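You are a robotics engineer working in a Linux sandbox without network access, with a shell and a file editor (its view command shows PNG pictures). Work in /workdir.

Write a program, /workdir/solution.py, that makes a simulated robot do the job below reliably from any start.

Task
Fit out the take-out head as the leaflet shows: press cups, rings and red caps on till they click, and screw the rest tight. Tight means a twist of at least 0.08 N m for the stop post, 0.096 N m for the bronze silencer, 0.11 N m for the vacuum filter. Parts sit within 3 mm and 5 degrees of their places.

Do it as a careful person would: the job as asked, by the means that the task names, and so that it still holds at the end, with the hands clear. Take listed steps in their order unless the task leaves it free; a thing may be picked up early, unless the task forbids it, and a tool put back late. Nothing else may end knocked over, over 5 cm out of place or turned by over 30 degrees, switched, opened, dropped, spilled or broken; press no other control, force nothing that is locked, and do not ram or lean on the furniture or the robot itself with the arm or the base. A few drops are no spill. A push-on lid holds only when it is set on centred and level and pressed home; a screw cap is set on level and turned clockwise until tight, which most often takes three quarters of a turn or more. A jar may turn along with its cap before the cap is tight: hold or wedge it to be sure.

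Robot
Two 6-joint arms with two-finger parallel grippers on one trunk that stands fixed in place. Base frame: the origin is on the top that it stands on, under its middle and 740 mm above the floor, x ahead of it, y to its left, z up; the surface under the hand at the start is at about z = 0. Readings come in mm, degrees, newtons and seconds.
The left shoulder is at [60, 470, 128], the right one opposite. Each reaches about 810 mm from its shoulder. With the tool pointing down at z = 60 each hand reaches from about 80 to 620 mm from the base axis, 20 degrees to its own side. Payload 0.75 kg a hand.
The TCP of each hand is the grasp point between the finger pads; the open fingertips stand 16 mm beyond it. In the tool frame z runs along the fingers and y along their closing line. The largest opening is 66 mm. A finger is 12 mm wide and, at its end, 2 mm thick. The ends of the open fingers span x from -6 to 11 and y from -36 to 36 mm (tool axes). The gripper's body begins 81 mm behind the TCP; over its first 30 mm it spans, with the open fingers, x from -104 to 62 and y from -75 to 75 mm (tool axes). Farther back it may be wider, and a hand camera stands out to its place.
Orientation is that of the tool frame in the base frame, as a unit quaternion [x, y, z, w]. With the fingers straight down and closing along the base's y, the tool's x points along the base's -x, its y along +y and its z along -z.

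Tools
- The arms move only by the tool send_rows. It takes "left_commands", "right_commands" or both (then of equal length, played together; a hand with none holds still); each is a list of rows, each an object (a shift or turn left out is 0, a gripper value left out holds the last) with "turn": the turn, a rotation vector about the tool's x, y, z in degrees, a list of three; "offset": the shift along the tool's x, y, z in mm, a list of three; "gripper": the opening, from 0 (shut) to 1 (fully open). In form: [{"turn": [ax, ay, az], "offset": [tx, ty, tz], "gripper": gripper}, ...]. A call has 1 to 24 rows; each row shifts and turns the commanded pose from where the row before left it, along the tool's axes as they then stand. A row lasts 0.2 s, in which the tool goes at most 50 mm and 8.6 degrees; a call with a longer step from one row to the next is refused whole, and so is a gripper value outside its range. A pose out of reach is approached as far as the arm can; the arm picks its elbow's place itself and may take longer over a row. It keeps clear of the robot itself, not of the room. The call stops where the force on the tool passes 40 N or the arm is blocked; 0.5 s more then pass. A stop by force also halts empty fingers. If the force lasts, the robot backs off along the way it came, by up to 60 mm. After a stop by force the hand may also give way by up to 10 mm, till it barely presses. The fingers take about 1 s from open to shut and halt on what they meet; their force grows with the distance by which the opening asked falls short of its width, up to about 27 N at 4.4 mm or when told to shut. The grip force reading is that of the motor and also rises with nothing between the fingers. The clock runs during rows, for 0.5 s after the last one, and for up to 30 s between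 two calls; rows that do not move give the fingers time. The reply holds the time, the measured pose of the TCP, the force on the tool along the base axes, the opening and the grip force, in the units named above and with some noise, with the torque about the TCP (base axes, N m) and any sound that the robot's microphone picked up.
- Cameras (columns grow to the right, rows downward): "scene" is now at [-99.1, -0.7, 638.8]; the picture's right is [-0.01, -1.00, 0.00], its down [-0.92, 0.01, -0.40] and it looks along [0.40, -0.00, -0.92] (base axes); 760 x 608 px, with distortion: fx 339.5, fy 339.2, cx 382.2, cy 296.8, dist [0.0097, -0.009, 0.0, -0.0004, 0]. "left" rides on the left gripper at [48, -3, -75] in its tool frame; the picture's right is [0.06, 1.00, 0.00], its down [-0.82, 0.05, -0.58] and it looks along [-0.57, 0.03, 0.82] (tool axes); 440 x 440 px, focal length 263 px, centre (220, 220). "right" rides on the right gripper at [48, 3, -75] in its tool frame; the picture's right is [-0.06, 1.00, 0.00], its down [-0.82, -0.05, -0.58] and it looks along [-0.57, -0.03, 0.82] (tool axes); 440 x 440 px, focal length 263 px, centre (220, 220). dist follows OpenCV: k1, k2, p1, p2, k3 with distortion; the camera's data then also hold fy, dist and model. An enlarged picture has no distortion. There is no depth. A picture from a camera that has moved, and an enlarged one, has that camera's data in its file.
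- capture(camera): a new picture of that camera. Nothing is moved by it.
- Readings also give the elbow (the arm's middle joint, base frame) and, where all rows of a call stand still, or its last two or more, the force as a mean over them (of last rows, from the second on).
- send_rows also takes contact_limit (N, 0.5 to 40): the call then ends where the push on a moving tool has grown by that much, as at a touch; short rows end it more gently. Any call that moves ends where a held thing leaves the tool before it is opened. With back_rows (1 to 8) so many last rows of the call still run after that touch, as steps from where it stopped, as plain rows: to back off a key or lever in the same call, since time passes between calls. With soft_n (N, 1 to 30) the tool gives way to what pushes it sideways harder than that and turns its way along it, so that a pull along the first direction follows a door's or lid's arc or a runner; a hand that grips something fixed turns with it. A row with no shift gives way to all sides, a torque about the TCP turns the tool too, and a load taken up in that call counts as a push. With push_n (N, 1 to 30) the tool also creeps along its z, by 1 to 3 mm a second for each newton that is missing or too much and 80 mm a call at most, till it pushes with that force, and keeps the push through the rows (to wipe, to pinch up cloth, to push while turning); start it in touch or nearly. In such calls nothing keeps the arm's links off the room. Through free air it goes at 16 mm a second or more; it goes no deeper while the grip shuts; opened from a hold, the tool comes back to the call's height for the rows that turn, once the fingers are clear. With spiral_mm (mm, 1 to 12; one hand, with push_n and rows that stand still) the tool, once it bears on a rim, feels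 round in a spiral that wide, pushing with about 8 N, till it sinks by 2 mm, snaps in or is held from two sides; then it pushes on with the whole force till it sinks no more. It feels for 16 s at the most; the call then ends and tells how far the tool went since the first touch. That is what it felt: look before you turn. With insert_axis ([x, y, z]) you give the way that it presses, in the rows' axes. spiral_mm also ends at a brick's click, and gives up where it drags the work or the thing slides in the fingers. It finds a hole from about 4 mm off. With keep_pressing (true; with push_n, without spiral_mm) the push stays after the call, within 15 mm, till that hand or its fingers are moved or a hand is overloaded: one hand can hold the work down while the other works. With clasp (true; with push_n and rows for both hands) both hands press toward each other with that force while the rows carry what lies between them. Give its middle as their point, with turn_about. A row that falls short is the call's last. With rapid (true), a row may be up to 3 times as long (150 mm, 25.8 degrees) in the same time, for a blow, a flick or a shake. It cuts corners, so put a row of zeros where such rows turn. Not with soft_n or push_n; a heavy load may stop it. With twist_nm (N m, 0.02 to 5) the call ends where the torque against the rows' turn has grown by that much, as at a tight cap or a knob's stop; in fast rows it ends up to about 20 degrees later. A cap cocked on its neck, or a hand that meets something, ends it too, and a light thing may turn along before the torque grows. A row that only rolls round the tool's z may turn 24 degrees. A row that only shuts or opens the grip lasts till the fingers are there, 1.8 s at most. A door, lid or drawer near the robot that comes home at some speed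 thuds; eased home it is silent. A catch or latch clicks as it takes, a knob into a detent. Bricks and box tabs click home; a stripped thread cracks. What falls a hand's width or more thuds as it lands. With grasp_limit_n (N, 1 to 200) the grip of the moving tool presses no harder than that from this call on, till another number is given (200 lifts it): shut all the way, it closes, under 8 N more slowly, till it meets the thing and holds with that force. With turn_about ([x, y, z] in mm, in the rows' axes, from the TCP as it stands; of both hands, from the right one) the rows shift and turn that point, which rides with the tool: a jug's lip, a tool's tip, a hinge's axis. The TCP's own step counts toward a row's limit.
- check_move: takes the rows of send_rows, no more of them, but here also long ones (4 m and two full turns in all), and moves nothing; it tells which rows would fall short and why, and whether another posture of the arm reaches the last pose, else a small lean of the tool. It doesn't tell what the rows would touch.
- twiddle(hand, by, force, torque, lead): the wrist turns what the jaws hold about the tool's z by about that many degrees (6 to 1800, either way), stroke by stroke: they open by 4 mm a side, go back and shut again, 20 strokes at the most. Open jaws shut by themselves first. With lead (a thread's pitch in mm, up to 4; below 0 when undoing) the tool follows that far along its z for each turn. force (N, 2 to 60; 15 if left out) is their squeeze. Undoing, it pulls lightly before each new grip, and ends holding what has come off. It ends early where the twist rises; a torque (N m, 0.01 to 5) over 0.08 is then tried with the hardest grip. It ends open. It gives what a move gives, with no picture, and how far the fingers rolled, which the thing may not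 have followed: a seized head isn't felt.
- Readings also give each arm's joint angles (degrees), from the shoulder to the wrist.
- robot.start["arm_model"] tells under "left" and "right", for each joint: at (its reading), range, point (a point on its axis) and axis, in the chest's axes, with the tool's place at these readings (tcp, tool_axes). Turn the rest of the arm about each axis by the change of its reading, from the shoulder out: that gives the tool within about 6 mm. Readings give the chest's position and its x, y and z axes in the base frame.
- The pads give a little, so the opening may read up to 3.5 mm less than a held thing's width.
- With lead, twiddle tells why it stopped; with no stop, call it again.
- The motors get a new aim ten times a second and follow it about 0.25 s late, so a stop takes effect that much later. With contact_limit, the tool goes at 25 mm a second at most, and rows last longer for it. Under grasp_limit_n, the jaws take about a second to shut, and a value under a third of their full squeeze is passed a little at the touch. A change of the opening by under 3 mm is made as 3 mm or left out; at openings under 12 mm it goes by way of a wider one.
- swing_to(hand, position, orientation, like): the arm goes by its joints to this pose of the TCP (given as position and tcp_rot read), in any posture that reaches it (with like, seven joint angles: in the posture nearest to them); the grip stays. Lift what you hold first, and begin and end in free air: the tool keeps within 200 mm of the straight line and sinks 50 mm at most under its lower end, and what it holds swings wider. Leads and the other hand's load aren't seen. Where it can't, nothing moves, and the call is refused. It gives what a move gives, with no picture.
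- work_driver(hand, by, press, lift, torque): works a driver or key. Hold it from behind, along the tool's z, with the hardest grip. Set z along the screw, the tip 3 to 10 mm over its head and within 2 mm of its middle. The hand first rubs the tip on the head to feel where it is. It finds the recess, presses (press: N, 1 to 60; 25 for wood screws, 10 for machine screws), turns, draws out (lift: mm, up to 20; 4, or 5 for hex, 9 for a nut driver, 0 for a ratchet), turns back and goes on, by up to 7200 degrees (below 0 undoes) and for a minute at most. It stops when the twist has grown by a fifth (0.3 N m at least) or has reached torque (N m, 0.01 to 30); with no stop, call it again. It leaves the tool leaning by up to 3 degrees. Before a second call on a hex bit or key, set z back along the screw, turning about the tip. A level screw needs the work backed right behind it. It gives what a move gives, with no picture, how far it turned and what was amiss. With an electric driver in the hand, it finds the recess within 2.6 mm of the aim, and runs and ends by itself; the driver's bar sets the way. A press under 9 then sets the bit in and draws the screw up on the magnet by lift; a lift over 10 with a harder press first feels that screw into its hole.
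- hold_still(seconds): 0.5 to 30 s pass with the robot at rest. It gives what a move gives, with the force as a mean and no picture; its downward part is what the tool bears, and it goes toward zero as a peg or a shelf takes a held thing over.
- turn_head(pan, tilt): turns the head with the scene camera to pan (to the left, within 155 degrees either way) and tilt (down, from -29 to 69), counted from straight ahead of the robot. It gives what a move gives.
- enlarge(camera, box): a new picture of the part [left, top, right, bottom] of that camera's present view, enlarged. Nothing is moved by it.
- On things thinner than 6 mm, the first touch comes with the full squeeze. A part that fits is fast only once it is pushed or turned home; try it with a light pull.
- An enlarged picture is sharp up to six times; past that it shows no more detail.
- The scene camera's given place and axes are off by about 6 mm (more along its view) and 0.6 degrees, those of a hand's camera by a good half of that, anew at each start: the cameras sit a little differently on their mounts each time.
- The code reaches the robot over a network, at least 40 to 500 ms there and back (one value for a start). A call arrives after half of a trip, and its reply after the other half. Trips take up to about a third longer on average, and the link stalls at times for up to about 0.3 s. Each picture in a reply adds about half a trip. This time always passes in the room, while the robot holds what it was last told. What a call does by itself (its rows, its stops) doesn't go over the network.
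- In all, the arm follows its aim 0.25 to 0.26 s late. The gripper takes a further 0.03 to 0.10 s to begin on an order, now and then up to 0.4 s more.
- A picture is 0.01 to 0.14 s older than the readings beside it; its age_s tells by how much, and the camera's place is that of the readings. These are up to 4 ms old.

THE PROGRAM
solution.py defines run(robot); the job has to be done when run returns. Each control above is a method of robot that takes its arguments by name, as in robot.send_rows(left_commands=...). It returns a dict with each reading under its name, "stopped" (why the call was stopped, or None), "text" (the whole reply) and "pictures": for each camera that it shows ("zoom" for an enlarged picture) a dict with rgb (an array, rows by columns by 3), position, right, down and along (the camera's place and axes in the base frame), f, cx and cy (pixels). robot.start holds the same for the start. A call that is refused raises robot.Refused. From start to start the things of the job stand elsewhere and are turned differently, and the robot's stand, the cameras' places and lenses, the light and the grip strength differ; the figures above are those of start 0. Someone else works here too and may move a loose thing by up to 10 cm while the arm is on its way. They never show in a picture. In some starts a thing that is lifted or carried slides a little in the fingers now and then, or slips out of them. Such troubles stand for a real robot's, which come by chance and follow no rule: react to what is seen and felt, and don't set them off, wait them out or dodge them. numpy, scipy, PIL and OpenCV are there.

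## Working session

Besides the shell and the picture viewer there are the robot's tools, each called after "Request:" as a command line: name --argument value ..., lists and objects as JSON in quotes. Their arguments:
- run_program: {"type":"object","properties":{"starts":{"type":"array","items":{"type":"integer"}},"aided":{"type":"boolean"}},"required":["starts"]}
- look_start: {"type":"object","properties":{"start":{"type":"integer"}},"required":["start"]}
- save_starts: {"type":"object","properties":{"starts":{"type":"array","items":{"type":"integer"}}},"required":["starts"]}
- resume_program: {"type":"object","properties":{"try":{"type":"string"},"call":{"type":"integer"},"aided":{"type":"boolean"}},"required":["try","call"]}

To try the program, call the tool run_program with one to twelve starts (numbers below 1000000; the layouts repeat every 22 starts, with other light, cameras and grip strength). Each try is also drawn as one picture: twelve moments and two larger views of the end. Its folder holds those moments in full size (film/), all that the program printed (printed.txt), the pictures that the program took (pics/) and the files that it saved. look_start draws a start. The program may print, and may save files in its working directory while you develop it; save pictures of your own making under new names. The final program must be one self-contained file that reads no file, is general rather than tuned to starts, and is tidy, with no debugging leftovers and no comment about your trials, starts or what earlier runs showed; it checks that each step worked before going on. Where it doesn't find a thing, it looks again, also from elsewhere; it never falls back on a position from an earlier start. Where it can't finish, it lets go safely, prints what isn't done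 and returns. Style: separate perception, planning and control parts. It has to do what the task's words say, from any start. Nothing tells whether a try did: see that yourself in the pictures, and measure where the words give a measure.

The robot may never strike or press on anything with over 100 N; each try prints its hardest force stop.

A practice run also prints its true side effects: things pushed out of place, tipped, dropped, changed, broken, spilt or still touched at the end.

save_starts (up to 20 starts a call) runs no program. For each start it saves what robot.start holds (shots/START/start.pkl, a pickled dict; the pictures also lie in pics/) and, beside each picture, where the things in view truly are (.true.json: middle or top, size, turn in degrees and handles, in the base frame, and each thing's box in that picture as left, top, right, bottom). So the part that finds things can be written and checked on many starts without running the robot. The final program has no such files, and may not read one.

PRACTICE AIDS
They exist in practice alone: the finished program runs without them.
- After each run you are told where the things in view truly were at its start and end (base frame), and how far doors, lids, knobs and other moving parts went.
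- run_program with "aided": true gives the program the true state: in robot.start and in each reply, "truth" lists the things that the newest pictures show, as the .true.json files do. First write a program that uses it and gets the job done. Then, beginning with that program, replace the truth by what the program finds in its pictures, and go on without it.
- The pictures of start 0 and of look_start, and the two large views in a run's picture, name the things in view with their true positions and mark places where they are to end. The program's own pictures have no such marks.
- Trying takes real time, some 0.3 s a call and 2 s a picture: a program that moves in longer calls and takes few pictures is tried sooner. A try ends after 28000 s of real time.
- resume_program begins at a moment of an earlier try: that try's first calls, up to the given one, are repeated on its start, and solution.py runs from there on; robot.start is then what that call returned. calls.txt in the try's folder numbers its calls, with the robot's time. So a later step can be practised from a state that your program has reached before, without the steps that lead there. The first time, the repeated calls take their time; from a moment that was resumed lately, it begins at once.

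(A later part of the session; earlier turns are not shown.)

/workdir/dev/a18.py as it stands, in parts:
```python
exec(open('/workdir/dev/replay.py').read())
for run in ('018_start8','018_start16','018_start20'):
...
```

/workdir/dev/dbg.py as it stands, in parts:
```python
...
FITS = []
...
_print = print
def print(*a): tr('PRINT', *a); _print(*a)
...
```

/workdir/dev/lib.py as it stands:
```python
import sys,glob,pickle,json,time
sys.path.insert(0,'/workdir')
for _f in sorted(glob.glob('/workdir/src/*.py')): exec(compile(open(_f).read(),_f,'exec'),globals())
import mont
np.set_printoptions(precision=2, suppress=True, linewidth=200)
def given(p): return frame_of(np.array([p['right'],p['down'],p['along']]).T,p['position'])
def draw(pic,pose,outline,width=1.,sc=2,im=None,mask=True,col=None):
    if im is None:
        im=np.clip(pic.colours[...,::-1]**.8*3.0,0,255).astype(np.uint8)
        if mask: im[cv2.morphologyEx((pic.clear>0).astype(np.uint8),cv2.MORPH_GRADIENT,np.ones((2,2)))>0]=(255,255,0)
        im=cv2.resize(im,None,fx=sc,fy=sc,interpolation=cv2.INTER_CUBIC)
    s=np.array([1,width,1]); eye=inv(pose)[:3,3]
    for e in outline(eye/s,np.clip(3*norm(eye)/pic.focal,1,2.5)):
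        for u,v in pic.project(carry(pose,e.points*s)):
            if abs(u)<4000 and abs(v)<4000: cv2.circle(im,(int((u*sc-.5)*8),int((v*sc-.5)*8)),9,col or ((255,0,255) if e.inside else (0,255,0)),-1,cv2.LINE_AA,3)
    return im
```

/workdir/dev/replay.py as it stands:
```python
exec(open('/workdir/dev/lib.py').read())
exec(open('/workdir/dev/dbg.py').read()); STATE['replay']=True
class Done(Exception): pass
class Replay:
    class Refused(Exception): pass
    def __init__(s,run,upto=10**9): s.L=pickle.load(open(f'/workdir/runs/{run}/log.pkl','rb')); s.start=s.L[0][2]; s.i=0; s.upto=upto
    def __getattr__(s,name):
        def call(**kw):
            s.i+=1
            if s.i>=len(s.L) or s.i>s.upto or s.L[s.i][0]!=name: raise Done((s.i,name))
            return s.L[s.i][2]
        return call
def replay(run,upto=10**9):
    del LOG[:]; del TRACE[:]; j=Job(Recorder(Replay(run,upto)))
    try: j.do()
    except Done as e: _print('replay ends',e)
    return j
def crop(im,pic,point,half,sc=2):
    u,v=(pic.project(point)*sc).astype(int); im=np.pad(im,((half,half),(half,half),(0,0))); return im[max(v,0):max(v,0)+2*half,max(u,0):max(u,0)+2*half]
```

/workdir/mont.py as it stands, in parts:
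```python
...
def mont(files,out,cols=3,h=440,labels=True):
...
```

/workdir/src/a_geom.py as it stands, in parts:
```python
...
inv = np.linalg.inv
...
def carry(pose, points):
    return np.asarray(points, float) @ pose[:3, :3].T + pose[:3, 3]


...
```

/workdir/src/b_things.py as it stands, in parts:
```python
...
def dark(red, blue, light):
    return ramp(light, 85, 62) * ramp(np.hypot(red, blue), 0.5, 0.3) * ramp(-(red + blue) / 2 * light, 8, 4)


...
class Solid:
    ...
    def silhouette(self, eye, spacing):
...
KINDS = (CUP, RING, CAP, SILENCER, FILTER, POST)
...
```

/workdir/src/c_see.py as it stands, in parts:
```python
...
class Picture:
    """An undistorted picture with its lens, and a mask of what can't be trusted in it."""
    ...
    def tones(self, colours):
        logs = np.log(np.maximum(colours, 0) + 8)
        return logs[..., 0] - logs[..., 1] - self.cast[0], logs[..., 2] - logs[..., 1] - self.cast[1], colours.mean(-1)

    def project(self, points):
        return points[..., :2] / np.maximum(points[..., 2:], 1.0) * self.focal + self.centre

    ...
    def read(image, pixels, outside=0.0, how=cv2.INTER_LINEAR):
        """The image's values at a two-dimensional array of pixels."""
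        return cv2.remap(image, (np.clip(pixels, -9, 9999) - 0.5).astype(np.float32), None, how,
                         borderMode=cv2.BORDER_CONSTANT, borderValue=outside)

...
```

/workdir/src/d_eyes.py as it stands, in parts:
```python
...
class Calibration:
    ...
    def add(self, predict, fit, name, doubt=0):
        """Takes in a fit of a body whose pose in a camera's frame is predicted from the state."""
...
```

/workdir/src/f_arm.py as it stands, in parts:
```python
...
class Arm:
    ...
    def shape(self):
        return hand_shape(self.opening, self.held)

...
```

View /workdir/runs/020_start2/film.png

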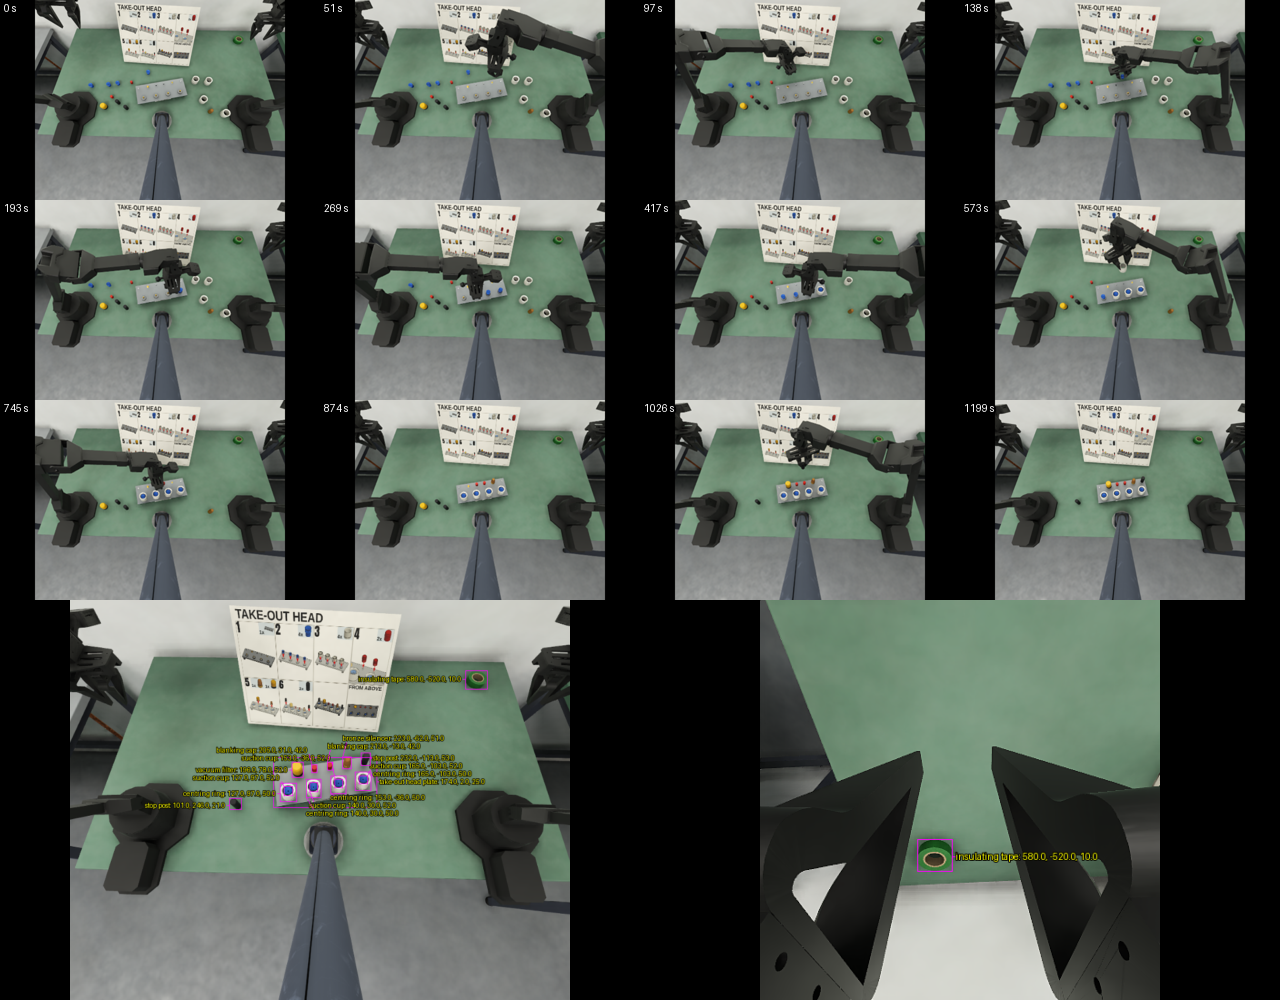

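```bash
cd /workdir && grep -v "plan_route\|^      [a-z]* q\|reachable\|bear {'sink': 2.5}" runs/020_start2/trace.txt | cut -c1-150 | awk '/#306 /{f=1} f' | grep -v "settle" | head -230
```

```text
   #306 bear {'sink': 1, 'force': np.int64(4)} [1.05 0.43 0.83] F [0.0, 2.6, 14.3] w 37.0
   #307 bear {'sink': 1, 'force': np.int64(6)} [1.06 0.41 0.71] F [0.3, 0.9, 16.5] w 37.0
   #308 bear {'sink': 1, 'force': np.int64(8)} [1.06 0.41 0.61] F [-0.2, 3.1, 20.2] w 37.0
      >> #309 None ['heard: snap']
   #309 bear {'sink': 1, 'force': np.int64(10)} [ 0.86  0.92 -0.37] F [-0.2, 1.2, 20.7] w 37.0
   #310 bear {'ease': True} [ 0.88  0.91 -0.29] F [0.0, 0.9, -0.1] w 37.0
   #314 sight_plate right True sup 0.99 len 586 w 1.00 step [ 0.01  0.06  0.02 -0.05 -0.03 -0.01] plate [167.54   8.01  11.93] [-1.03  0.11  0.24  1.4
   #314 sight_fitted gap 0.08949482222760707 sup 0.99 len 135 w 1.00 step [ 0.06 -0.04  0.09  0.02 -0.15 -0.  ]
#315 fit =========== centring ring (-28, 34) t=449
#315 pick right ring q1.00 [  46.6 -339.    18.2]
   #320 sight_around ring q1.00 [  44.8 -337.4   19.1] moved [-1.73  1.57  0.88] n=8
PRINT the right arm was stopped: out of reach; looking again
   #334 sight_plate scene True sup 0.99 len 655 w 1.00 step [ 0.25  0.12  0.12  0.03  0.38 -0.01] plate [168.32   7.33  11.99] 
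   #334 survey plate [168.32   7.33  11.99] leaflet [368.  40.  -4.]
#335 fit =========== centring ring (-28, 34) t=482
#335 pick right ring q1.00 [ 240.1 -271.2   18.1]
   #339 sight_around ring q1.00 [ 238.6 -270.6   18.6] moved [-1.47  0.69  0.53] n=8
   #347 sight_again ring q1.00 [ 238.2 -270.7   18.5] sup 0.96 len 128 w 1.00 step [-0.34 -0.05 -0.09  0.26 -0.27  0.  ]
   #349 pick w 38.1 held [ 1.18  0.   31.24]
   #356 sight_held foot [-0.1  -0.57 31.64] pivot 0.9 sup 0.95 len 129 w 1.00 step [ 1.28 -0.57 -0.39  0.04 -0.86  0.  ]
   #356 sight_plate right True sup 0.99 len 209 w 1.00 step [-0.88  0.76 -0.57  0.02  0.16 -0.08] plate [167.76   7.92  11.89] [-1.03  0.05  0.25  1.4
   #360 sight_held foot [-0.16 -0.61 31.7 ] pivot 0.9 sup 0.96 len 130 w 1.00 step [ 0.05 -0.04 -0.07 -0.08 -0.01 -0.  ]
   #374 bear {'sink': np.float64(2.07354921606823)} [1.09 0.51 0.77] F [0.5, 6.7, 9.3] w 38.1
   #375 bear {'sink': np.float64(1.27461674042992)} [1.09 0.51 0.77] F [0.0, 5.9, 8.8] w 38.1
   #376 bear {'sink': 1, 'force': np.int64(2)} [1.09 0.51 0.77] F [-1.0, -6.9, 8.8] w 38.1
   #377 bear {'sink': 1, 'force': np.int64(4)} [1.09 0.51 0.67] F [0.2, -4.4, 12.3] w 38.1
   #378 bear {'sink': 1, 'force': np.int64(6)} [1.1  0.5  0.56] F [0.6, 6.2, 19.8] w 38.1
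   #379 bear {'sink': 1, 'force': np.int64(8)} [1.11 0.6  0.46] F [0.0, 4.3, 21.6] w 38.1
      >> #380 None ['heard: snap']
   #380 bear {'sink': 1, 'force': np.int64(10)} [ 1.02  0.69 -1.84] F [-2.3, -8.4, 18.4] w 38.1
   #381 bear {'ease': True} [ 1.11  0.69 -1.92] F [-1.6, -11.8, -5.8] w 38.1
   #385 sight_plate right True sup 1.00 len 429 w 1.00 step [ 0.2  -0.3   0.34 -0.12 -0.03  0.03] plate [167.88   8.14  11.92] [-1.04  0.09  0.22  1.4
   #385 sight_fitted gap 0.03652688829907902 sup 1.00 len 136 w 1.00 step [ 0.07  0.03  0.04  0.11 -0.12 -0.  ]
#386 fit =========== centring ring (-28, 102) t=551
#386 pick right ring q1.00 [  46.3 -338.8   18.2]
   #392 sight_around ring q1.00 [  44.6 -336.9   18.8] moved [-1.7   1.91  0.67] n=7
   #394 sight_again ring q1.00 [  44.3 -337.3   18.7] sup 1.00 len 146 w 1.00 step [-0.19 -0.35 -0.08  0.32 -0.07  0.  ]
   #396 pick w 37.8 held [-2.12  0.   31.62]
#397 set_down right [264.   0.   0.]
   #400 sight_held foot [-3.27 -0.61 31.46] pivot 12.7 sup 1.00 len 152 w 1.00 step [ 1.16 -0.61 -0.09 -0.14 -0.66  0.  ]
   #404 bear {'sink': np.float64(1.8506380222925252)} [ 1.73 -1.34 -0.14] F [2.8, 5.3, 9.4] w 37.8
   #405 bear {'ease': True} [ 1.73 -1.24  0.06] F [-7.6, -15.5, -1.0] w 37.8
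#408 pick left ring q1.00 [264.   0.  18.]
   #413 sight_around ring q1.00 [263.   -1.6  17.1] moved [-1.03 -1.62 -0.92] n=7
   #417 sight_again ring q1.00 [262.7  -2.   16.8] sup 1.00 len 140 w 1.00 step [-0.15 -0.31 -0.28  0.06 -0.35  0.  ]
   #419 pick w 37.5 held [ 1.16 -0.   32.14]
   #426 sight_held foot [ 0.85  0.33 32.73] pivot 1.2 sup 0.99 len 141 w 1.00 step [ 0.31  0.33 -0.59  0.46 -1.21  0.  ]
   #426 sight_plate left True sup 1.00 len 546 w 1.00 step [-0.85 -0.5   0.24  0.05  0.14 -0.03] plate [167.55   7.4   11.89] [ 1.35  0.6   0.19 -2.2 
   #434 sight_held foot [ 0.83  0.37 32.73] pivot 1.2 sup 0.98 len 139 w 1.00 step [ 0.02  0.04 -0.    0.08 -0.02  0.  ]
   #450 bear {'sink': np.float64(1.155836483343677)} [-0.06 -0.48  0.55] F [-0.5, -1.4, 9.8] w 37.5
   #451 bear {'sink': 1, 'force': np.int64(2)} [-0.08 -0.58  0.56] F [-0.6, 2.1, 11.0] w 37.5
   #452 bear {'sink': 1, 'force': np.int64(4)} [ 0.02 -0.68  0.46] F [-0.6, -1.0, 15.5] w 37.5
   #453 bear {'sink': 1, 'force': np.int64(6)} [ 0.11 -0.79  0.17] F [-0.3, -0.5, 17.9] w 37.5
      >> #454 None ['heard: snap']
   #454 bear {'sink': 1, 'force': np.int64(8)} [-0.5  -0.88 -0.93] F [0.2, -2.4, 21.6] w 37.5
   #455 bear {'ease': True} [-0.41 -0.78 -0.93] F [-0.7, 2.1, -0.2] w 37.5
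   #459 sight_plate left True sup 0.99 len 772 w 1.00 step [-0.03  0.75  0.21 -0.    0.11 -0.01] plate [167.66   8.17  11.86] [ 1.35  0.62  0.2  -2.25
   #459 sight_fitted gap 0.21607051080525252 sup 1.00 len 135 w 1.00 step [-0.01  0.11  0.22  0.05 -0.09  0.  ]
#460 fit =========== blanking cap (36, -22) t=655
#460 pick left cap q1.00 [229.5 186.1   9.9]
   #465 sight_around cap q1.00 [228.7 186.4   9.3] moved [-0.84  0.28 -0.62] n=6
   #471 sight_again cap q1.00 [228.  185.8   8.7] sup 0.91 len 78 w 1.00 step [-0.7  -0.64 -0.62 -0.04  0.04 -0.  ]
   #473 pick w 14.0 held [ 0.58 -0.   23.43]
   #478 sight_held foot [ 0.21  0.12 24.04] pivot 0.1 sup 0.91 len 79 w 1.00 step [ 0.37  0.12 -0.61 -0.08 -0.12 -0.  ]
   #478 sight_plate left True sup 0.97 len 246 w 1.00 step [-0.9   0.37 -1.03  0.21  0.09  0.05] plate [167.01   7.88  11.9 ] [ 1.35  0.49  0.22 -2.26
   #480 sight_held foot [ 0.23  0.1  24.05] pivot 0.0 sup 0.83 len 72 w 1.00 step [-0.02 -0.02 -0.01 -0.06  0.08 -0.  ]
   #487 bear {'sink': np.float64(0.9742125081871649)} [-0.26 -0.54  0.17] F [-0.1, -5.0, 7.1] w 14.0
   #488 bear {'sink': 1, 'force': np.int64(2)} [-0.37 -0.63 -0.13] F [-0.7, -1.2, 10.7] w 14.0
      >> #489 None ['heard: snap']
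   #489 bear {'sink': 1, 'force': np.int64(4)} [-0.48 -0.82 -0.84] F [0.8, -4.0, 16.0] w 14.0
   #490 bear {'ease': True} [-0.58 -0.84 -0.71] F [-0.5, -4.8, 2.1] w 14.0
   #494 sight_plate left True sup 0.98 len 332 w 1.00 step [-0.07  0.4   0.31  0.21  0.25  0.06] plate [167.62   7.59  11.96] [ 1.35  0.52  0.17 -2.34
   #494 sight_fitted gap -0.12254743678624891 sup 1.00 len 80 w 1.00 step [ 0.03 -0.08 -0.12 -0.34 -0.19  0.  ]
#495 fit =========== blanking cap (36, 22) t=700
#495 pick left cap q1.00 [134.  289.3   9.9]
   #500 sight_around cap q1.00 [134.9 288.9   9.8] moved [ 0.88 -0.37 -0.11] n=5
   #504 sight_again cap q1.00 [134.2 288.6  10.1] sup 0.86 len 72 w 1.00 step [-0.7  -0.3   0.29 -0.02 -0.1  -0.  ]
   #506 pick w 14.0 held [-0.51 -0.   21.78]
   #511 sight_held foot [-1.27  0.23 21.86] pivot 0.8 sup 0.83 len 71 w 1.00 step [ 0.76  0.23 -0.08  0.34 -0.78  0.  ]
   #511 sight_plate left True sup 0.97 len 317 w 1.00 step [-0.05 -0.05 -0.21  0.04 -0.11 -0.13] plate [167.41   7.41  11.84] [ 1.35  0.51  0.16 -2.31
   #517 sight_held foot [-1.31  0.25 21.98] pivot 0.7 sup 0.93 len 80 w 1.00 step [ 0.04  0.01 -0.13 -0.04  0.07  0.  ]
   #525 bear {'sink': np.float64(1.8701512600548682)} [ 0.   -0.57  0.37] F [0.4, -5.1, 6.8] w 14.0
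   #526 bear {'sink': np.float64(0.8713793763876225)} [-0.   -0.67  0.27] F [0.0, -5.2, 8.0] w 14.0
   #527 bear {'sink': 1, 'force': np.int64(2)} [-0.   -0.67  0.17] F [-0.5, -2.1, 10.0] w 14.0
   #528 bear {'sink': 1, 'force': np.int64(4)} [-0.01 -0.66  0.06] F [-1.7, -0.9, 12.5] w 14.0
      >> #529 None ['heard: snap']
   #529 bear {'sink': 1, 'force': np.int64(6)} [-0.63 -1.17 -0.82] F [-0.3, -4.2, 17.1] w 14.0
   #530 bear {'ease': True} [-0.63 -1.07 -0.72] F [-1.0, -0.6, -0.7] w 14.0
   #534 sight_plate left True sup 0.98 len 455 w 1.00 step [ 0.29  0.1  -0.03  0.08  0.    0.06] plate [167.76   7.28  11.9 ] [ 1.35  0.52  0.15 -2.32
   #534 sight_fitted gap -0.22642007535037578 sup 1.00 len 80 w 1.00 step [ 0.13 -0.15 -0.23 -0.24 -0.28 -0.  ]
#535 fit =========== bronze silencer (36, -72) t=753
#535 pick right silencer q1.00 [  56.1 -262.4   20.4]
PRINT the bronze silencer is not where it was; looking again
   #548 sight_plate scene True sup 0.96 len 861 w 1.00 step [ 0.18  0.26  0.3   0.01  0.35 -0.03] plate [168.2    7.46  11.97] 
   #548 survey plate [168.2    7.46  11.97] leaflet [368.  40.  -4.]
#549 fit =========== bronze silencer (36, -72) t=776
#549 pick right silencer q1.00 [ 115.3 -290.2   19.4]
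   #553 sight_around silencer q1.00 [ 114.6 -289.    20.7] moved [-0.63  1.17  1.31] n=4
   #557 sight_again silencer q1.00 [ 114.  -289.7   21.6] sup 0.98 len 128 w 1.00 step [-0.53 -0.55  0.93  0.32 -0.16 -0.  ]
   #559 pick w 19.7 held [-0.27  0.   26.74]
   #559 plan_stroke (np.int64(120), np.int64(-120))
   #565 sight_held foot [-0.89 -0.45 25.95] pivot 2.5 sup 0.64 len 82 w 1.00 step [ 0.63 -0.45  0.78 -0.16 -2.53 -0.  ]
   #565 sight_plate right True sup 0.99 len 268 w 1.00 step [ 0.42  0.29 -0.49  0.25 -0.42  0.  ] plate [167.91   7.14  12.02] [-1.04  0.13  0.1   1.4
   #569 sight_held foot [-0.89 -0.51 26.01] pivot 2.6 sup 0.60 len 77 w 1.00 step [-0.   -0.05 -0.06 -0.05 -0.09 -0.  ]
   #573 bear {'sink': 1, 'force': 2} [0.88 1.01 6.86] F [1.6, 6.3, 15.9] w 19.7
   #574 roll 240 roll -119 tz -0.03 z 62.4 w 19.7
   #575 bear {'ease': True} [-0.44  1.8   4.23] F [-1.5, 3.3, 3.3] w 19.7
   #577 roll -240 roll 70 tz 0.00 z 61.4 w 30.5
   #579 roll 240 roll -169 tz -0.02 z 60.0 w 19.2
   #581 roll -240 roll 70 tz 0.01 z 59.7 w 31.3
   #583 roll 240 roll -170 tz 0.02 z 58.7 w 19.7
   #585 roll -240 roll 70 tz 0.04 z 58.7 w 30.5
   #587 roll 240 roll -169 tz -0.02 z 58.0 w 19.7
   #589 roll -240 roll 70 tz 0.06 z 57.9 w 30.5
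      >> #591 stopped in row 5 (right hand): the torque grew by the amount asked; the commanded pose is now the measured one ['stopped in row 5 (right
   #591 roll 240 roll 0 tz -0.22 z 57.7 w 19.7
   #592 roll 5 roll -3 tz 0.17 z 57.7 w 19.7
   #593 roll 5 roll -7 tz 0.27 z 57.7 w 19.7
   #597 sight_plate right True sup 0.92 len 337 w 1.00 step [ 1.65 -3.43  0.35  0.04 -0.39 -0.99] plate [169.29   3.73  11.04] [-1.04  0.15  0.15  1.5
   #597 sight_fitted gap 4.203620502625995 sup 0.87 len 104 w 1.00 step [-0.12 -0.54  4.2   1.14 -1.25  0.  ]
PRINT the bronze silencer is not home; looking again
#598 fit =========== vacuum filter (36, 70) t=866
#598 pick left filter q1.00 [ 74.4 319.9  20.1]
   #604 sight_around filter q0.99 [ 76.  319.2  21.7] moved [ 1.54 -0.73  1.58] n=3
   #606 sight_again filter q0.99 [ 74.6 318.8  21.4] sup 0.95 len 165 w 1.00 step [-1.31 -0.41 -0.34 -0.16 -0.08 -0.  ]
   #608 pick w 27.3 held [-0.9  -0.   28.78]
   #608 plan_stroke (np.int64(120), np.int64(-120))
   #612 sight_held foot [-1.59  0.26 29.35] pivot 0.5 sup 0.60 len 84 w 1.00 step [ 0.69  0.26 -0.57  0.23 -0.51 -0.  ]
   #612 sight_plate left True sup 0.95 len 340 w 1.00 step [ 0.72 -1.05  0.03  0.01  0.13 -0.09] plate [170.28   2.96  10.9 ] [ 1.39  0.52  0.14 -2.36
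   #618 sight_held foot [-1.27  0.28 32.34] pivot -0.2 sup 0.59 len 85 w 1.00 step [-0.34  0.01 -2.99 -0.03  0.68  0.  ]
   #621 bear {'sink': 1, 'force': 2} [-0.32  0.2   4.72] F [1.7, -4.7, 19.1] w 27.3
   #622 roll 240 roll -120 tz 0.02 z 67.8 w 27.3
   #623 bear {'ease': True} [0.46 0.34 3.38] F [-1.0, 6.1, 4.1] w 27.3
   #625 roll -240 roll 63 tz 0.02 z 67.5 w 39.4
   #627 roll 240 roll -176 tz 0.10 z 65.9 w 27.3
   #629 roll -240 roll 62 tz -0.02 z 65.6 w 39.4
   #631 roll 240 roll -176 tz 0.06 z 64.7 w 27.5
   #633 roll -240 roll 63 tz -0.06 z 64.8 w 39.7
   #635 roll 240 roll -176 tz 0.08 z 63.9 w 27.3
   #637 roll -240 roll 63 tz 0.03 z 63.7 w 39.4
      >> #639 stopped in row 4 (left hand): the torque grew by the amount asked; the commanded pose is now the measured one ['stopped in row 4 (left h
   #639 roll 240 roll 8 tz -0.18 z 63.7 w 27.5
   #640 roll 5 roll 5 tz 0.25 z 63.7 w 27.5
   #641 roll 5 roll 0 tz 0.27 z 63.7 w 27.5
   #645 sight_plate left True sup 0.99 len 637 w 1.00 step [ 0.86  0.46  0.63 -0.09 -0.05 -0.13] plate [170.8    3.92  10.78] [ 1.39  0.55  0.18 -2.35
   #645 sight_fitted gap 0.4127898075467442 sup 1.00 len 154 w 1.00 step [ 0.13  0.    0.41 -0.16 -0.21  0.  ]
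#646 fit =========== stop post (36, -124) t=958
#646 pick left post q1.00 [ 68.9 197.3  20.8]
   #653 sight_around post q0.71 [ 68.5 196.1  20.8] moved [-0.38 -1.19 -0.03] n=2
   #655 sight_again post q0.71 [ 67.8 196.6  21.5] sup 0.87 len 127 w 1.00 step [-0.72  0.46  0.65 -0.14 -0.01 -0.  ]
   #657 pick w 17.6 held [ 0.86 -0.   27.79]
#658 set_down left [264.   0.   0.]
   #663 sight_held foot [-0.08  0.11 28.  ] pivot 0.4 sup 1.00 len 46 w 1.00 step [ 0.93  0.11 -0.21 -0.24 -0.43 -0.  ]
   #669 bear {'ease': True} [ 0.93 -1.17 -1.79] F [2.4, -4.6, 4.5] w 17.6
#672 pick right post q1.00 [264.   0.  21.]
   #680 sight_around post q1.00 [266.4  -0.4  20.3] moved [ 2.45 -0.4  -0.7 ] n=2
   #682 sight_again post q1.00 [265.8  -0.6  20.7] sup 0.92 len 132 w 1.00 step [-0.6  -0.18  0.36 -0.06 -0.19 -0.  ]
   #684 pick w 17.6 held [ 1.28  0.   27.4 ]
   #684 plan_stroke (np.int64(120), np.int64(-120))
   #689 sight_held foot [ 0.68 -0.58 30.  ] pivot 0.4 sup 1.00 len 47 w 1.00 step [ 0.6  -0.58 -2.6   0.03 -0.45 -0.  ]
   #689 sight_plate right True sup 0.92 len 198 w 1.00 step [-0.6  -0.81  0.16 -0.29  0.33  0.14] plate [170.9    3.67  10.83] [-1.07  0.12  0.25  1.5
   #701 sight_held foot [ 0.6  -0.59 30.24] pivot 0.2 sup 0.98 len 47 w 1.00 step [ 0.08 -0.02 -0.24 -0.07  0.26  0.  ]
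   #704 bear {'sink': 1, 'force': 2} [ 1.16 -0.4   7.25] F [-3.2, -7.8, 7.5] w 17.6
   #705 roll 240 roll -119 tz 0.01 z 64.7 w 17.6
   #706 bear {'ease': True} [-0.16  0.48  2.28] F [-0.5, 5.3, 7.0] w 17.6
   #708 roll -240 roll 68 tz -0.08 z 63.9 w 28.6
   #710 roll 240 roll -171 tz -0.03 z 63.6 w 17.6
   #712 roll -240 roll 68 tz -0.05 z 63.3 w 28.6
   #714 roll 240 roll -171 tz 0.04 z 62.7 w 17.6
   #716 roll -240 roll 68 tz -0.03 z 62.7 w 28.6
   #718 roll 240 roll -171 tz 0.04 z 61.9 w 17.6
   #720 roll -240 roll 68 tz -0.03 z 62.2 w 28.6
      >> #722 stopped in row 12 (right hand): the torque grew by the amount asked; the commanded pose is now the measured one ['stopped in row 12 (rig
   #722 roll 240 roll -131 tz -0.05 z 61.8 w 17.6
   #723 roll 5 roll -135 tz 0.14 z 61.8 w 17.6
   #724 roll 5 roll -140 tz 0.15 z 61.8 w 17.6
   #725 roll 5 roll -144 tz 0.21 z 61.8 w 17.6
   #729 sight_plate right True sup 0.90 len 346 w 1.00 step [-0.24 -1.4   0.74  0.32 -0.13 -0.41] plate [170.68   1.55  10.4 ] [-1.06  0.15  0.24  1.5
   #729 sight_fitted gap 0.004081098382698656 sup 1.00 len 137 w 1.00 step [ 0.01 -0.24  0.   -0.45  0.05 -0.  ]
#730 fit =========== stop post (36, 124) t=1111
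#730 pick left post q1.00 [101.6 244.2  21. ]
PRINT the stop post is not where it was; looking again
   #743 sight_plate scene True sup 0.97 len 1068 w 1.00 step [-0.89 -0.08  0.64 -0.01  0.3   0.38] plate [170.69   1.73  10.39] 
   #743 survey plate [170.69   1.73  10.39] leaflet [368.  40.  -4.]
#744 fit =========== stop post (36, 124) t=1133
#744 pick left post q1.00 [ 99.8 246.8  20.9]
PRINT the stop post is not where it was; looking again
   #755 sight_plate scene True sup 0.97 len 1061 w 1.00 step [-0.87 -0.08  0.49 -0.01  0.26  0.38] plate [170.71   1.73  10.39] 
   #755 survey plate [170.71   1.73  10.39] leaflet [368.  40.  -4.]
#756 fit =========== stop post (36, 124) t=1149
#756 pick left post q1.00 [ 99.8 246.8  20.9]
PRINT the stop post is not where it was; looking again
   #767 sight_plate scene True sup 0.97 len 1066 w 1.00 step [-0.87 -0.07  0.42 -0.01  0.23  0.38] plate [170.71   1.73  10.39] 
   #767 survey plate [170.71   1.73  10.39] leaflet [368.  40.  -4.]
#768 fit =========== stop post (36, 124) t=1166
#768 pick left post q1.00 [ 99.7 246.7  20.8]
PRINT the stop post is not where it was; looking again
   #779 sight_plate scene True sup 0.97 len 1066 w 1.00 step [-0.87 -0.08  0.35 -0.01  0.22  0.38] plate [170.72   1.73  10.38] 
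   #779 survey plate [170.72   1.73  10.38] leaflet [368.  40.  -4.]
#780 fit =========== stop post (36, 124) t=1182
#780 pick left post q1.00 [ 99.7 246.7  20.9]
PRINT the stop post is not where it was; looking again
   #791 sight_plate scene True sup 0.97 len 1066 w 1.00 step [-0.87 -0.07  0.31 -0.01  0.2   0.38] plate [170.72   1.74  10.39] 
   #791 survey plate [170.72   1.74  10.39] leaflet [368.  40.  -4.]
PRINT Not done: bronze silencer, stop post
```

```bash
cd /workdir && cat > dev/b1.py <<'E'
import pickle,sys
L=pickle.load(open('/workdir/runs/020_start2/log.pkl','rb'))
import re,collections
keys=('t:','left_','right_','chest','head ','truth')
for i,(n,kw,r) in enumerate(L):
    t=[l for l in r['text'].split('\n') if not l.startswith(keys) and 'joints allow' not in l and 'heard' not in l and n!='start']
    if n=='send_rows' and t: print(i,n,[x[:330] for x in t])
for i in (573,574,576,577,579,581): print(i,L[i][2]['right_joint angles'],L[i][2]['t'],[l for l in L[i][2]['text'].split('\n') if 'right joints allow' in l])
print(L[0][2]['arm_model']['right']['range'])
print(collections.Counter(n for n,_,_ in L))
E
python3 dev/b1.py; ls -la runs/020_start2 | head -20; du -sh runs; df -h /workdir | tail -1
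```

```text
327 send_rows ["right hand out of reach, approached as far as the arm can: row 6 (row 6: the arm would meet the robot's body; short by 4.0 mm and 0.0 degrees)"]
575 send_rows ['right hand out of reach, approached as far as the arm can: row 8 (row 8: joint 6 at its end (1 is at the shoulder); short by 2.0 mm and 7.0 degrees)']
591 send_rows ['stopped in row 5 (right hand): the torque grew by the amount asked; the commanded pose is now the measured one']
623 send_rows ['left hand out of reach, approached as far as the arm can: row 8 (row 8: joint 6 at its end (1 is at the shoulder); short by 1.0 mm and 4.0 degrees)']
639 send_rows ['stopped in row 4 (left hand): the torque grew by the amount asked; the commanded pose is now the measured one']
706 send_rows ['right hand out of reach, approached as far as the arm can: row 8 (row 8: joint 6 at its end (1 is at the shoulder); short by 1.0 mm and 8.0 degrees)']
722 send_rows ['stopped in row 12 (right hand): the torque grew by the amount asked; the commanded pose is now the measured one']
573 [71.2, 21.0, 0.0, 92.8, -4.1, 62.6, -113.7] 818.2 ["right joints allow a turn about the tool's z of: [290.0, -60.0]"]
574 [71.5, 21.1, 0.0, 93.1, -4.0, 62.1, 125.8] 822.2 ["right joints allow a turn about the tool's z of: [50.0, -300.0]"]
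576 [70.4, 21.2, 0.0, 93.0, -2.9, 62.4, 175.3] 825.6 ["right joints allow a turn about the tool's z of: [0.0, -350.0]"]
577 [70.4, 21.2, 0.0, 93.1, -3.1, 62.4, -64.1] 828.6 ["right joints allow a turn about the tool's z of: [240.0, -110.0]"]
579 [70.6, 21.4, 0.0, 93.1, -2.7, 62.0, 174.5] 834.2 ["right joints allow a turn about the tool's z of: [0.0, -350.0]"]
581 [70.3, 21.4, 0.0, 93.2, -3.0, 62.6, -64.3] 838.3 ["right joints allow a turn about the tool's z of: [240.0, -110.0]"]
[[-175.0, 175.0], [-104.0, 70.0], [0.0, 0.0], [2.0, 178.0], [-175.0, 175.0], [-105.0, 126.0], [-175.0, 175.0]]
Counter({'send_rows': 603, 'enlarge': 94, 'capture': 57, 'check_move': 37, 'start': 1})
total 113844
drwxr-xr-x  4 agent agent      4096 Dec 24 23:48 .
drwxr-xr-x 24 agent agent      4096 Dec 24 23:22 ..
-rw-r--r--  1 agent agent     17087 Jan  1  1970 calls.txt
drwxr-xr-x  2 agent agent      4096 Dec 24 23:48 film
-rw-r--r--  1 agent agent   1126212 Jan  1  1970 film.png
-rw-r--r--  1 agent agent 115268850 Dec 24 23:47 log.pkl
drwxr-xr-x  2 agent agent     12288 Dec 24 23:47 pics
-rw-r--r--  1 agent agent       448 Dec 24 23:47 printed.txt
-rw-r--r--  1 agent agent     77511 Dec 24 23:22 solution.py
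-rw-r--r--  1 agent agent     49701 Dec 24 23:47 trace.txt
652M	runs
/dev/vda        252G  2.2G   80G   3% /
```

```bash
cd /workdir && cat > dev/b2.py <<'E'
exec(open('/workdir/dev/replay.py').read())
STATE['keep']=10**6
j=replay('020_start2',755)
keep=[(i,pics,getattr(o,'__self__',None) is not None and (o.__self__.radius,o.__self__.height),p,f) for i,pics,o,p,f in FITS if i>=550]
for k in keep:
    for p in k[1]: p.maps={}
pickle.dump([(i,[(p.colours,p.focal,p.centre,p.clear,p.cast) for p in pics],o,p,f.pose,f.support) for i,pics,o,p,f in keep if o and i in (553,557,565,569,597,604,606,612,618,645,653,655,663,689,701,729,736,737,738,739,749,748,750)],open('/tmp/fits20.pkl','wb'))
for i,pics,o,p,f in keep: _print(i,o,'%.2f %.0f'%(f.support,f.length),end=' | ')
L=pickle.load(open('/workdir/runs/020_start2/log.pkl','rb'))
_print([(i,L[i][0]) for i in range(730,756) if L[i][0]!='send_rows'])
E
time python3 dev/b2.py; cat mont.py
```

```text
the right arm was stopped: out of reach; looking again
the bronze silencer is not where it was; looking again
the bronze silencer is not home; looking again
the stop post is not where it was; looking again
the stop post is not where it was; looking again
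replay ends (756, 'send_rows')
553 (np.float64(11.0), np.float64(38.0)) 1.00 120 | 557 (np.float64(11.0), np.float64(38.0)) 0.98 128 | 565 (np.float64(11.0), np.float64(38.0)) 0.64 82 | 565 False 0.99 268 | 569 (np.float64(11.0), np.float64(38.0)) 0.60 77 | 597 False 0.92 337 | 597 (np.float64(11.0), np.float64(38.0)) 0.87 104 | 604 (np.float64(15.2), np.float64(40.0)) 0.99 147 | 604 (np.float64(9.75), np.float64(42.0)) 1.00 145 | 604 (np.float64(9.75), np.float64(42.0)) 0.68 98 | 604 (np.float64(9.75), np.float64(42.0)) 0.74 110 | 604 (np.float64(9.75), np.float64(42.0)) 1.00 146 | 604 (np.float64(9.75), np.float64(42.0)) 0.31 30 | 604 (np.float64(9.75), np.float64(42.0)) 0.41 55 | 604 (np.float64(9.75), np.float64(42.0)) 0.44 53 | 604 (np.float64(9.75), np.float64(42.0)) 0.32 28 | 606 (np.float64(15.2), np.float64(40.0)) 0.95 165 | 612 (np.float64(15.2), np.float64(40.0)) 0.60 84 | 612 False 0.95 340 | 618 (np.float64(15.2), np.float64(40.0)) 0.59 85 | 645 False 0.99 637 | 645 (np.float64(15.2), np.float64(40.0)) 1.00 154 | 653 (np.float64(9.75), np.float64(42.0)) 0.71 94 | 653 (np.float64(9.75), np.float64(42.0)) 0.43 58 | 653 (np.float64(9.75), np.float64(42.0)) 0.64 82 | 653 (np.float64(9.75), np.float64(42.0)) 0.42 54 | 655 (np.float64(9.75), np.float64(42.0)) 0.87 127 | 663 (np.float64(9.75), np.float64(42.0)) 1.00 46 | 680 (np.float64(9.75), np.float64(42.0)) 1.00 131 | 680 (np.float64(9.75), np.float64(42.0)) 1.00 133 | 680 (np.float64(9.75), np.float64(42.0)) 0.45 72 | 680 (np.float64(9.75), np.float64(42.0)) 0.43 65 | 682 (np.float64(9.75), np.float64(42.0)) 0.92 132 | 689 (np.float64(9.75), np.float64(42.0)) 1.00 47 | 689 False 0.92 198 | 701 (np.float64(9.75), np.float64(42.0)) 0.98 47 | 729 False 0.90 346 | 729 (np.float64(9.75), np.float64(42.0)) 1.00 137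 | 736 (np.float64(9.75), np.float64(42.0)) 0.64 83 | 736 (np.float64(9.75), np.float64(42.0)) 0.56 74 | 743 False 0.97 1068 | 743 (np.float64(9.75), np.float64(42.0)) 1.00 135 | 743 (np.float64(9.75), np.float64(42.0)) 1.00 131 | 743 (np.float64(9.75), np.float64(42.0)) 0.66 105 | 743 (np.float64(9.75), np.float64(42.0)) 0.66 105 | 748 (np.float64(9.75), np.float64(42.0)) 0.50 69 | 748 (np.float64(9.75), np.float64(42.0)) 0.51 69 | 748 (np.float64(9.75), np.float64(42.0)) 0.38 59 | 755 False 0.97 1061 | 755 (np.float64(9.75), np.float64(42.0)) 1.00 135 | 755 (np.float64(9.75), np.float64(42.0)) 1.00 131 | 755 (np.float64(9.75), np.float64(42.0)) 0.66 105 | 755 (np.float64(9.75), np.float64(42.0)) 0.66 105 | [(733, 'check_move'), (736, 'capture'), (741, 'enlarge'), (742, 'enlarge'), (743, 'enlarge'), (745, 'check_move'), (748, 'capture'), (753, 'enlarge'), (754, 'enlarge'), (755, 'enlarge')]
import sys,cv2,numpy as np
def mont(files,out,cols=3,h=440,labels=True):
    ims=[]
    for f in files:
        im=cv2.imread(f) if isinstance(f,str) else f
        im=cv2.resize(im,(int(im.shape[1]*h/im.shape[0]),h),interpolation=cv2.INTER_AREA if im.shape[0]>h else cv2.INTER_CUBIC)
        if labels and isinstance(f,str): cv2.putText(im,f.split('/')[-1][:-4],(4,14),0,.5,(255,0,255),1)
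        ims.append(im)
    w=max(i.shape[1] for i in ims)
    ims=[np.pad(i,((0,0),(0,w-i.shape[1]),(0,0))) for i in ims]
    while len(ims)%cols: ims.append(ims[0]*0)
    cv2.imwrite(out,np.vstack([np.hstack(ims[i:i+cols]) for i in range(0,len(ims),cols)]))
if __name__=='__main__':
    mont(sys.argv[3:],'v/a.png',int(sys.argv[1]),int(sys.argv[2]))
real	0m24.356s
user	0m23.486s
sys	0m1.241s
```

```bash
cd /workdir && cat > dev/b3.py <<'E'
exec(open('/workdir/dev/lib.py').read())
F=pickle.load(open('/tmp/fits20.pkl','rb'))
def mk(t):
    p=Picture.__new__(Picture); p.colours,p.focal,p.centre,p.clear,p.cast=t; p.size=np.array(p.colours.shape[1::-1]); p.maps={}; return p
K={(k.solid.radius,k.solid.height):k for k in KINDS}
def crop(im,pic,point,half,sc=2):
    u,v=(pic.project(point)*sc).astype(int); im=np.pad(im,((half,half),(half,half),(0,0))); return im[max(v,0):max(v,0)+2*half,max(u,0):max(u,0)+2*half]
ims=[];seen=set()
for i,pics,o,p0,p,s in F:
    if i in seen or i not in (557,565,597,612,618,645,653,736,748,689,655,729): continue
    seen.add(i); pic=mk(pics[-1]); k=K[o]
    mid=carry(p,(0,0,k.solid.height/2)); half=int(pic.focal/mid[2]*32*3)
    im=crop(draw(pic,p,k.solid.outline,sc=3),pic,mid,half,3); im=cv2.resize(im,(400,400),interpolation=cv2.INTER_AREA); cv2.putText(im,f'{i} {s:.2f}',(4,14),0,.5,(0,255,255),1); ims.append(im)
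mont.mont(ims,'v/a.png',4,400)
E
python3 dev/b3.py
```

```text
(no output)
```

View /workdir/v/a.png

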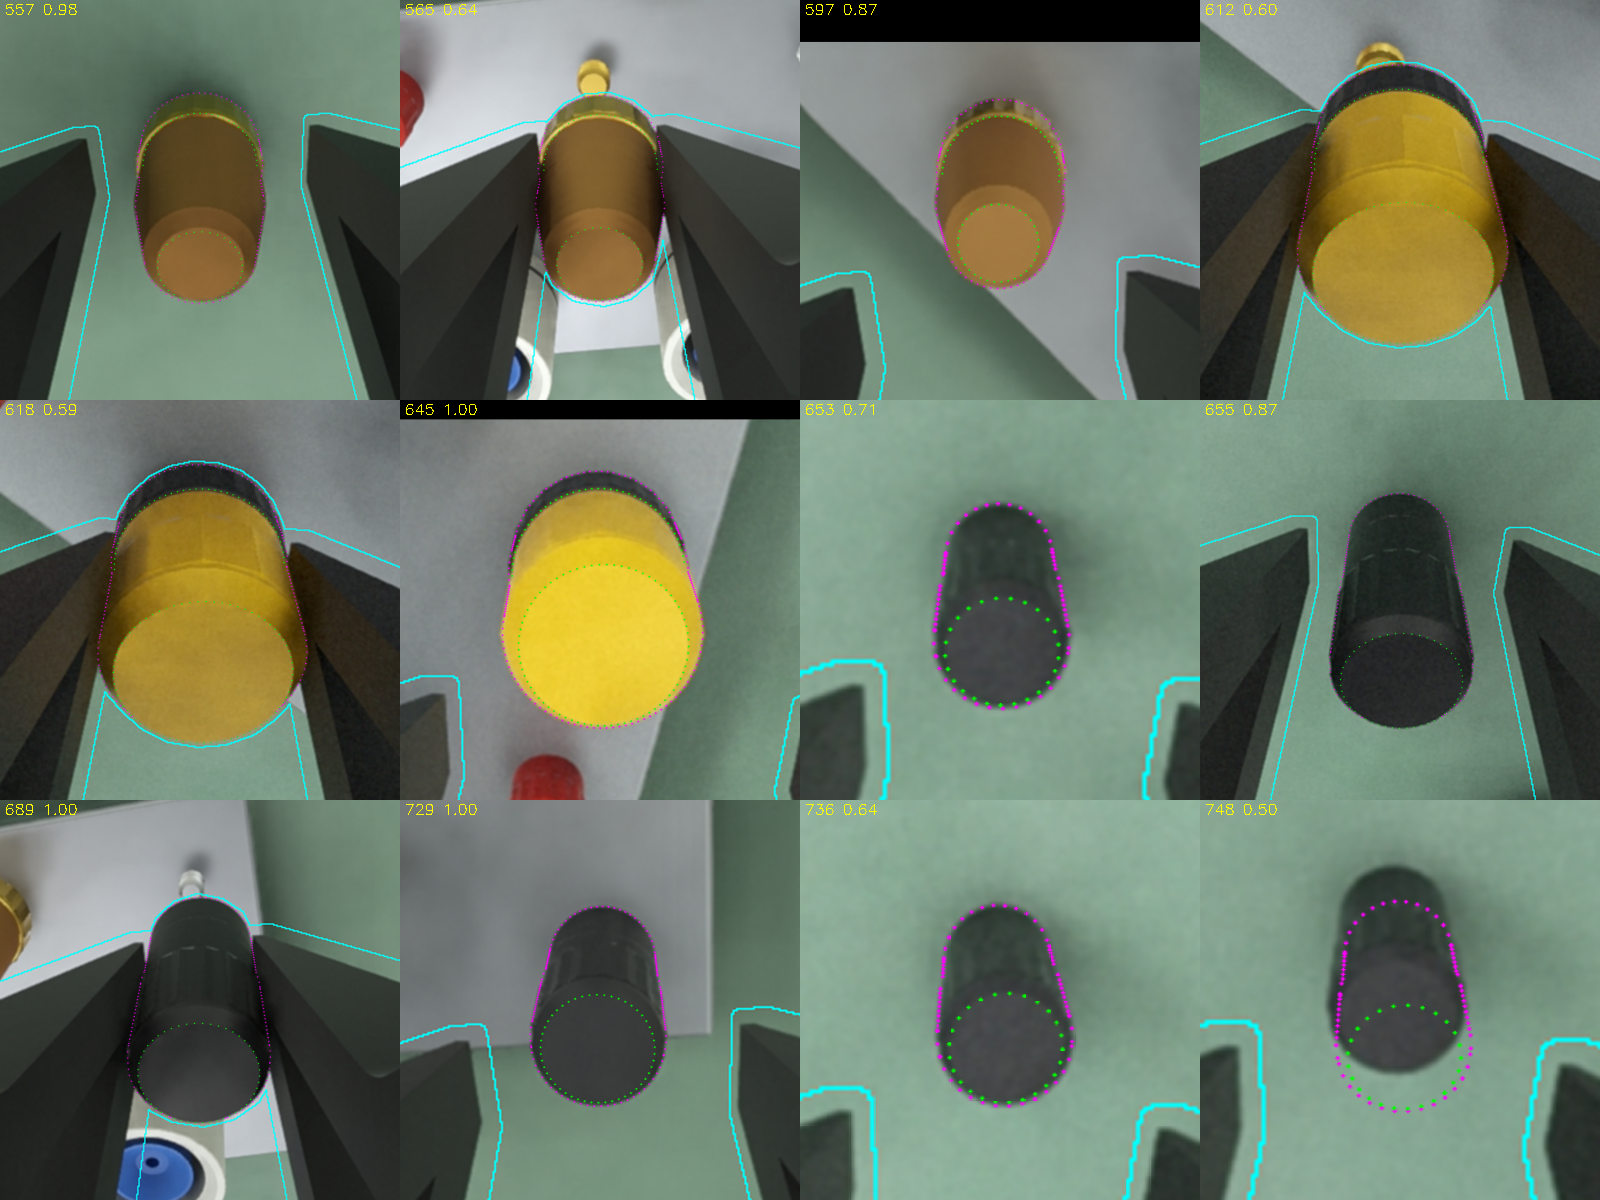

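```bash
cd /workdir && cat > dev/b4.py <<'E'
exec(open('/workdir/dev/b3.py').read().split('ims=[]')[0])
seen=set()
for i,pics,o,p0,p,s in F:
    if i in seen or i not in (653,736,655,729): continue
    seen.add(i); pic=mk(pics[-1]); k=K[o]
    e=k.solid.silhouette(inv(p)[:3,3],2.5)
    for nm,d in (('in',-1.5),('out',2.5)):
        px=pic.project(carry(p,e.points+d*e.normals))[None]
        r,b,l=pic.tones(pic.read(pic.colours,px))
        print(i,nm,'light',np.percentile(l,[5,50,95]),'green',np.percentile(-(r+b)/2,[5,50,95]),'g*l',np.percentile(-(r+b)/2*l,[5,50,95]),'dark',np.percentile(dark(r,b,l),[5,25,50,95]))
E
python3 dev/b4.py; ls dev; sed -n 1,40p dev/a17.py
```

```text
653 in light [32.25 43.52 52.73] green [0.   0.12 0.2 ] g*l [0.05 5.46 9.43] dark [0.   0.01 0.63 1.  ]
653 out light [ 75.27 106.3  130.17] green [0.18 0.2  0.21] g*l [14.81 21.45 24.82] dark [0. 0. 0. 0.]
655 in light [14.79 26.92 33.65] green [-0.02  0.12  0.18] g*l [-0.55  2.97  5.36] dark [0.66 0.95 1.   1.  ]
655 out light [ 69.27  97.63 122.91] green [0.17 0.18 0.2 ] g*l [12.93 17.88 23.84] dark [0. 0. 0. 0.]
729 in light [32.08 41.21 55.61] green [-0.02 -0.    0.04] g*l [-0.71 -0.02  2.35] dark [1. 1. 1. 1.]
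729 out light [ 94.54 105.68 116.94] green [-0.01 -0.    0.18] g*l [-1.36 -0.46 19.47] dark [0. 0. 0. 0.]
736 in light [37.94 50.85 58.49] green [-0.    0.12  0.2 ] g*l [-0.09  5.7  10.68] dark [0.   0.   0.57 1.  ]
736 out light [ 85.17 112.5  140.41] green [0.19 0.2  0.22] g*l [17.53 22.81 27.92] dark [0. 0. 0. 0.]
T6.pkl
T6b.pkl
a1.py
a10.py
a11.py
a12.py
a13.py
a14.py
a15.py
a16.py
a17.py
a18.py
a19.py
a2.py
a3.py
a4.py
a5.py
a6.py
a7.py
a8.py
a9.py
b1.py
b2.py
b3.py
b4.py
base.py
dbg.py
e10.py
e11.py
e2.py
e3.py
e4.py
e5.py
e6.py
e7.py
e8.py
e9.py
fit.py
kin.py
lib.py
only_prepare.py
p.py
replay.py
sub.py
x.py
exec(open('/workdir/dev/lib.py').read())
for s in range(24):
    class Rb: start=pickle.load(open(f'shots/{s}/start.pkl','rb'))
    E=Eyes(Rb); C=E.calibration; p=dict(Rb.start['pictures']['scene']); K=np.array([[p['f'],0,p['cx']-.5],[0,p['fy'],p['cy']-.5],[0,0,1]]); K2=K.copy(); K2[1,1]=p['f']
    p['rgb']=cv2.undistort(p['rgb'],K,p['dist'],None,K2); v=View('scene',[Picture(p)]); T=json.load(open(f'shots/{s}/pics/000_scene.true.json'))['things']; t=time.time()
    try: E.find_plate(v)
    except Mishap as e: print(s,e); continue
    E.find_leaflet(v); parts=E.find_parts(v,box_points(np.arange(-90, 600, 6), about(620, 6), 0))
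    tp=[x for x in T if 'plate' in x['name']][0]; tl=[x for x in T if 'leaf' in x['name']]
    out='%d plate %s sup %.2f'%(s,C.state[30:]-[*tp['centre'][:2],tp['yaw']+90],C.pending[-1][1].support)
    if E.leaflet is None: out+=' NO LEAFLET'
    else: out+=' leaf %s'%(np.r_[carry(E.leaflet,(97,0,0))[:2],step_of(E.leaflet)[5]]-([*tl[0]['centre'][:2],tl[0]['yaw']+90] if tl else 0)).round()
    used=set(); miss=[]
    for x in T:
        c=[q for q in parts if q.kind.name==x['name'] and norm(q.middle[:2]-x['centre'][:2])<22]
        if c: used.add(id(c[0])); miss+=[] if c[0].upright else ['LY '+x['name']]
        elif x is not tp and 'leaf' not in x['name']: miss.append(x['name'])
    print(out,'n',len(parts),'miss',miss,'extra',[(q.kind.name,q.middle.round(),q.upright,round(q.quality,2)) for q in parts if id(q) not in used],'%.1fs'%(time.time()-t))
```

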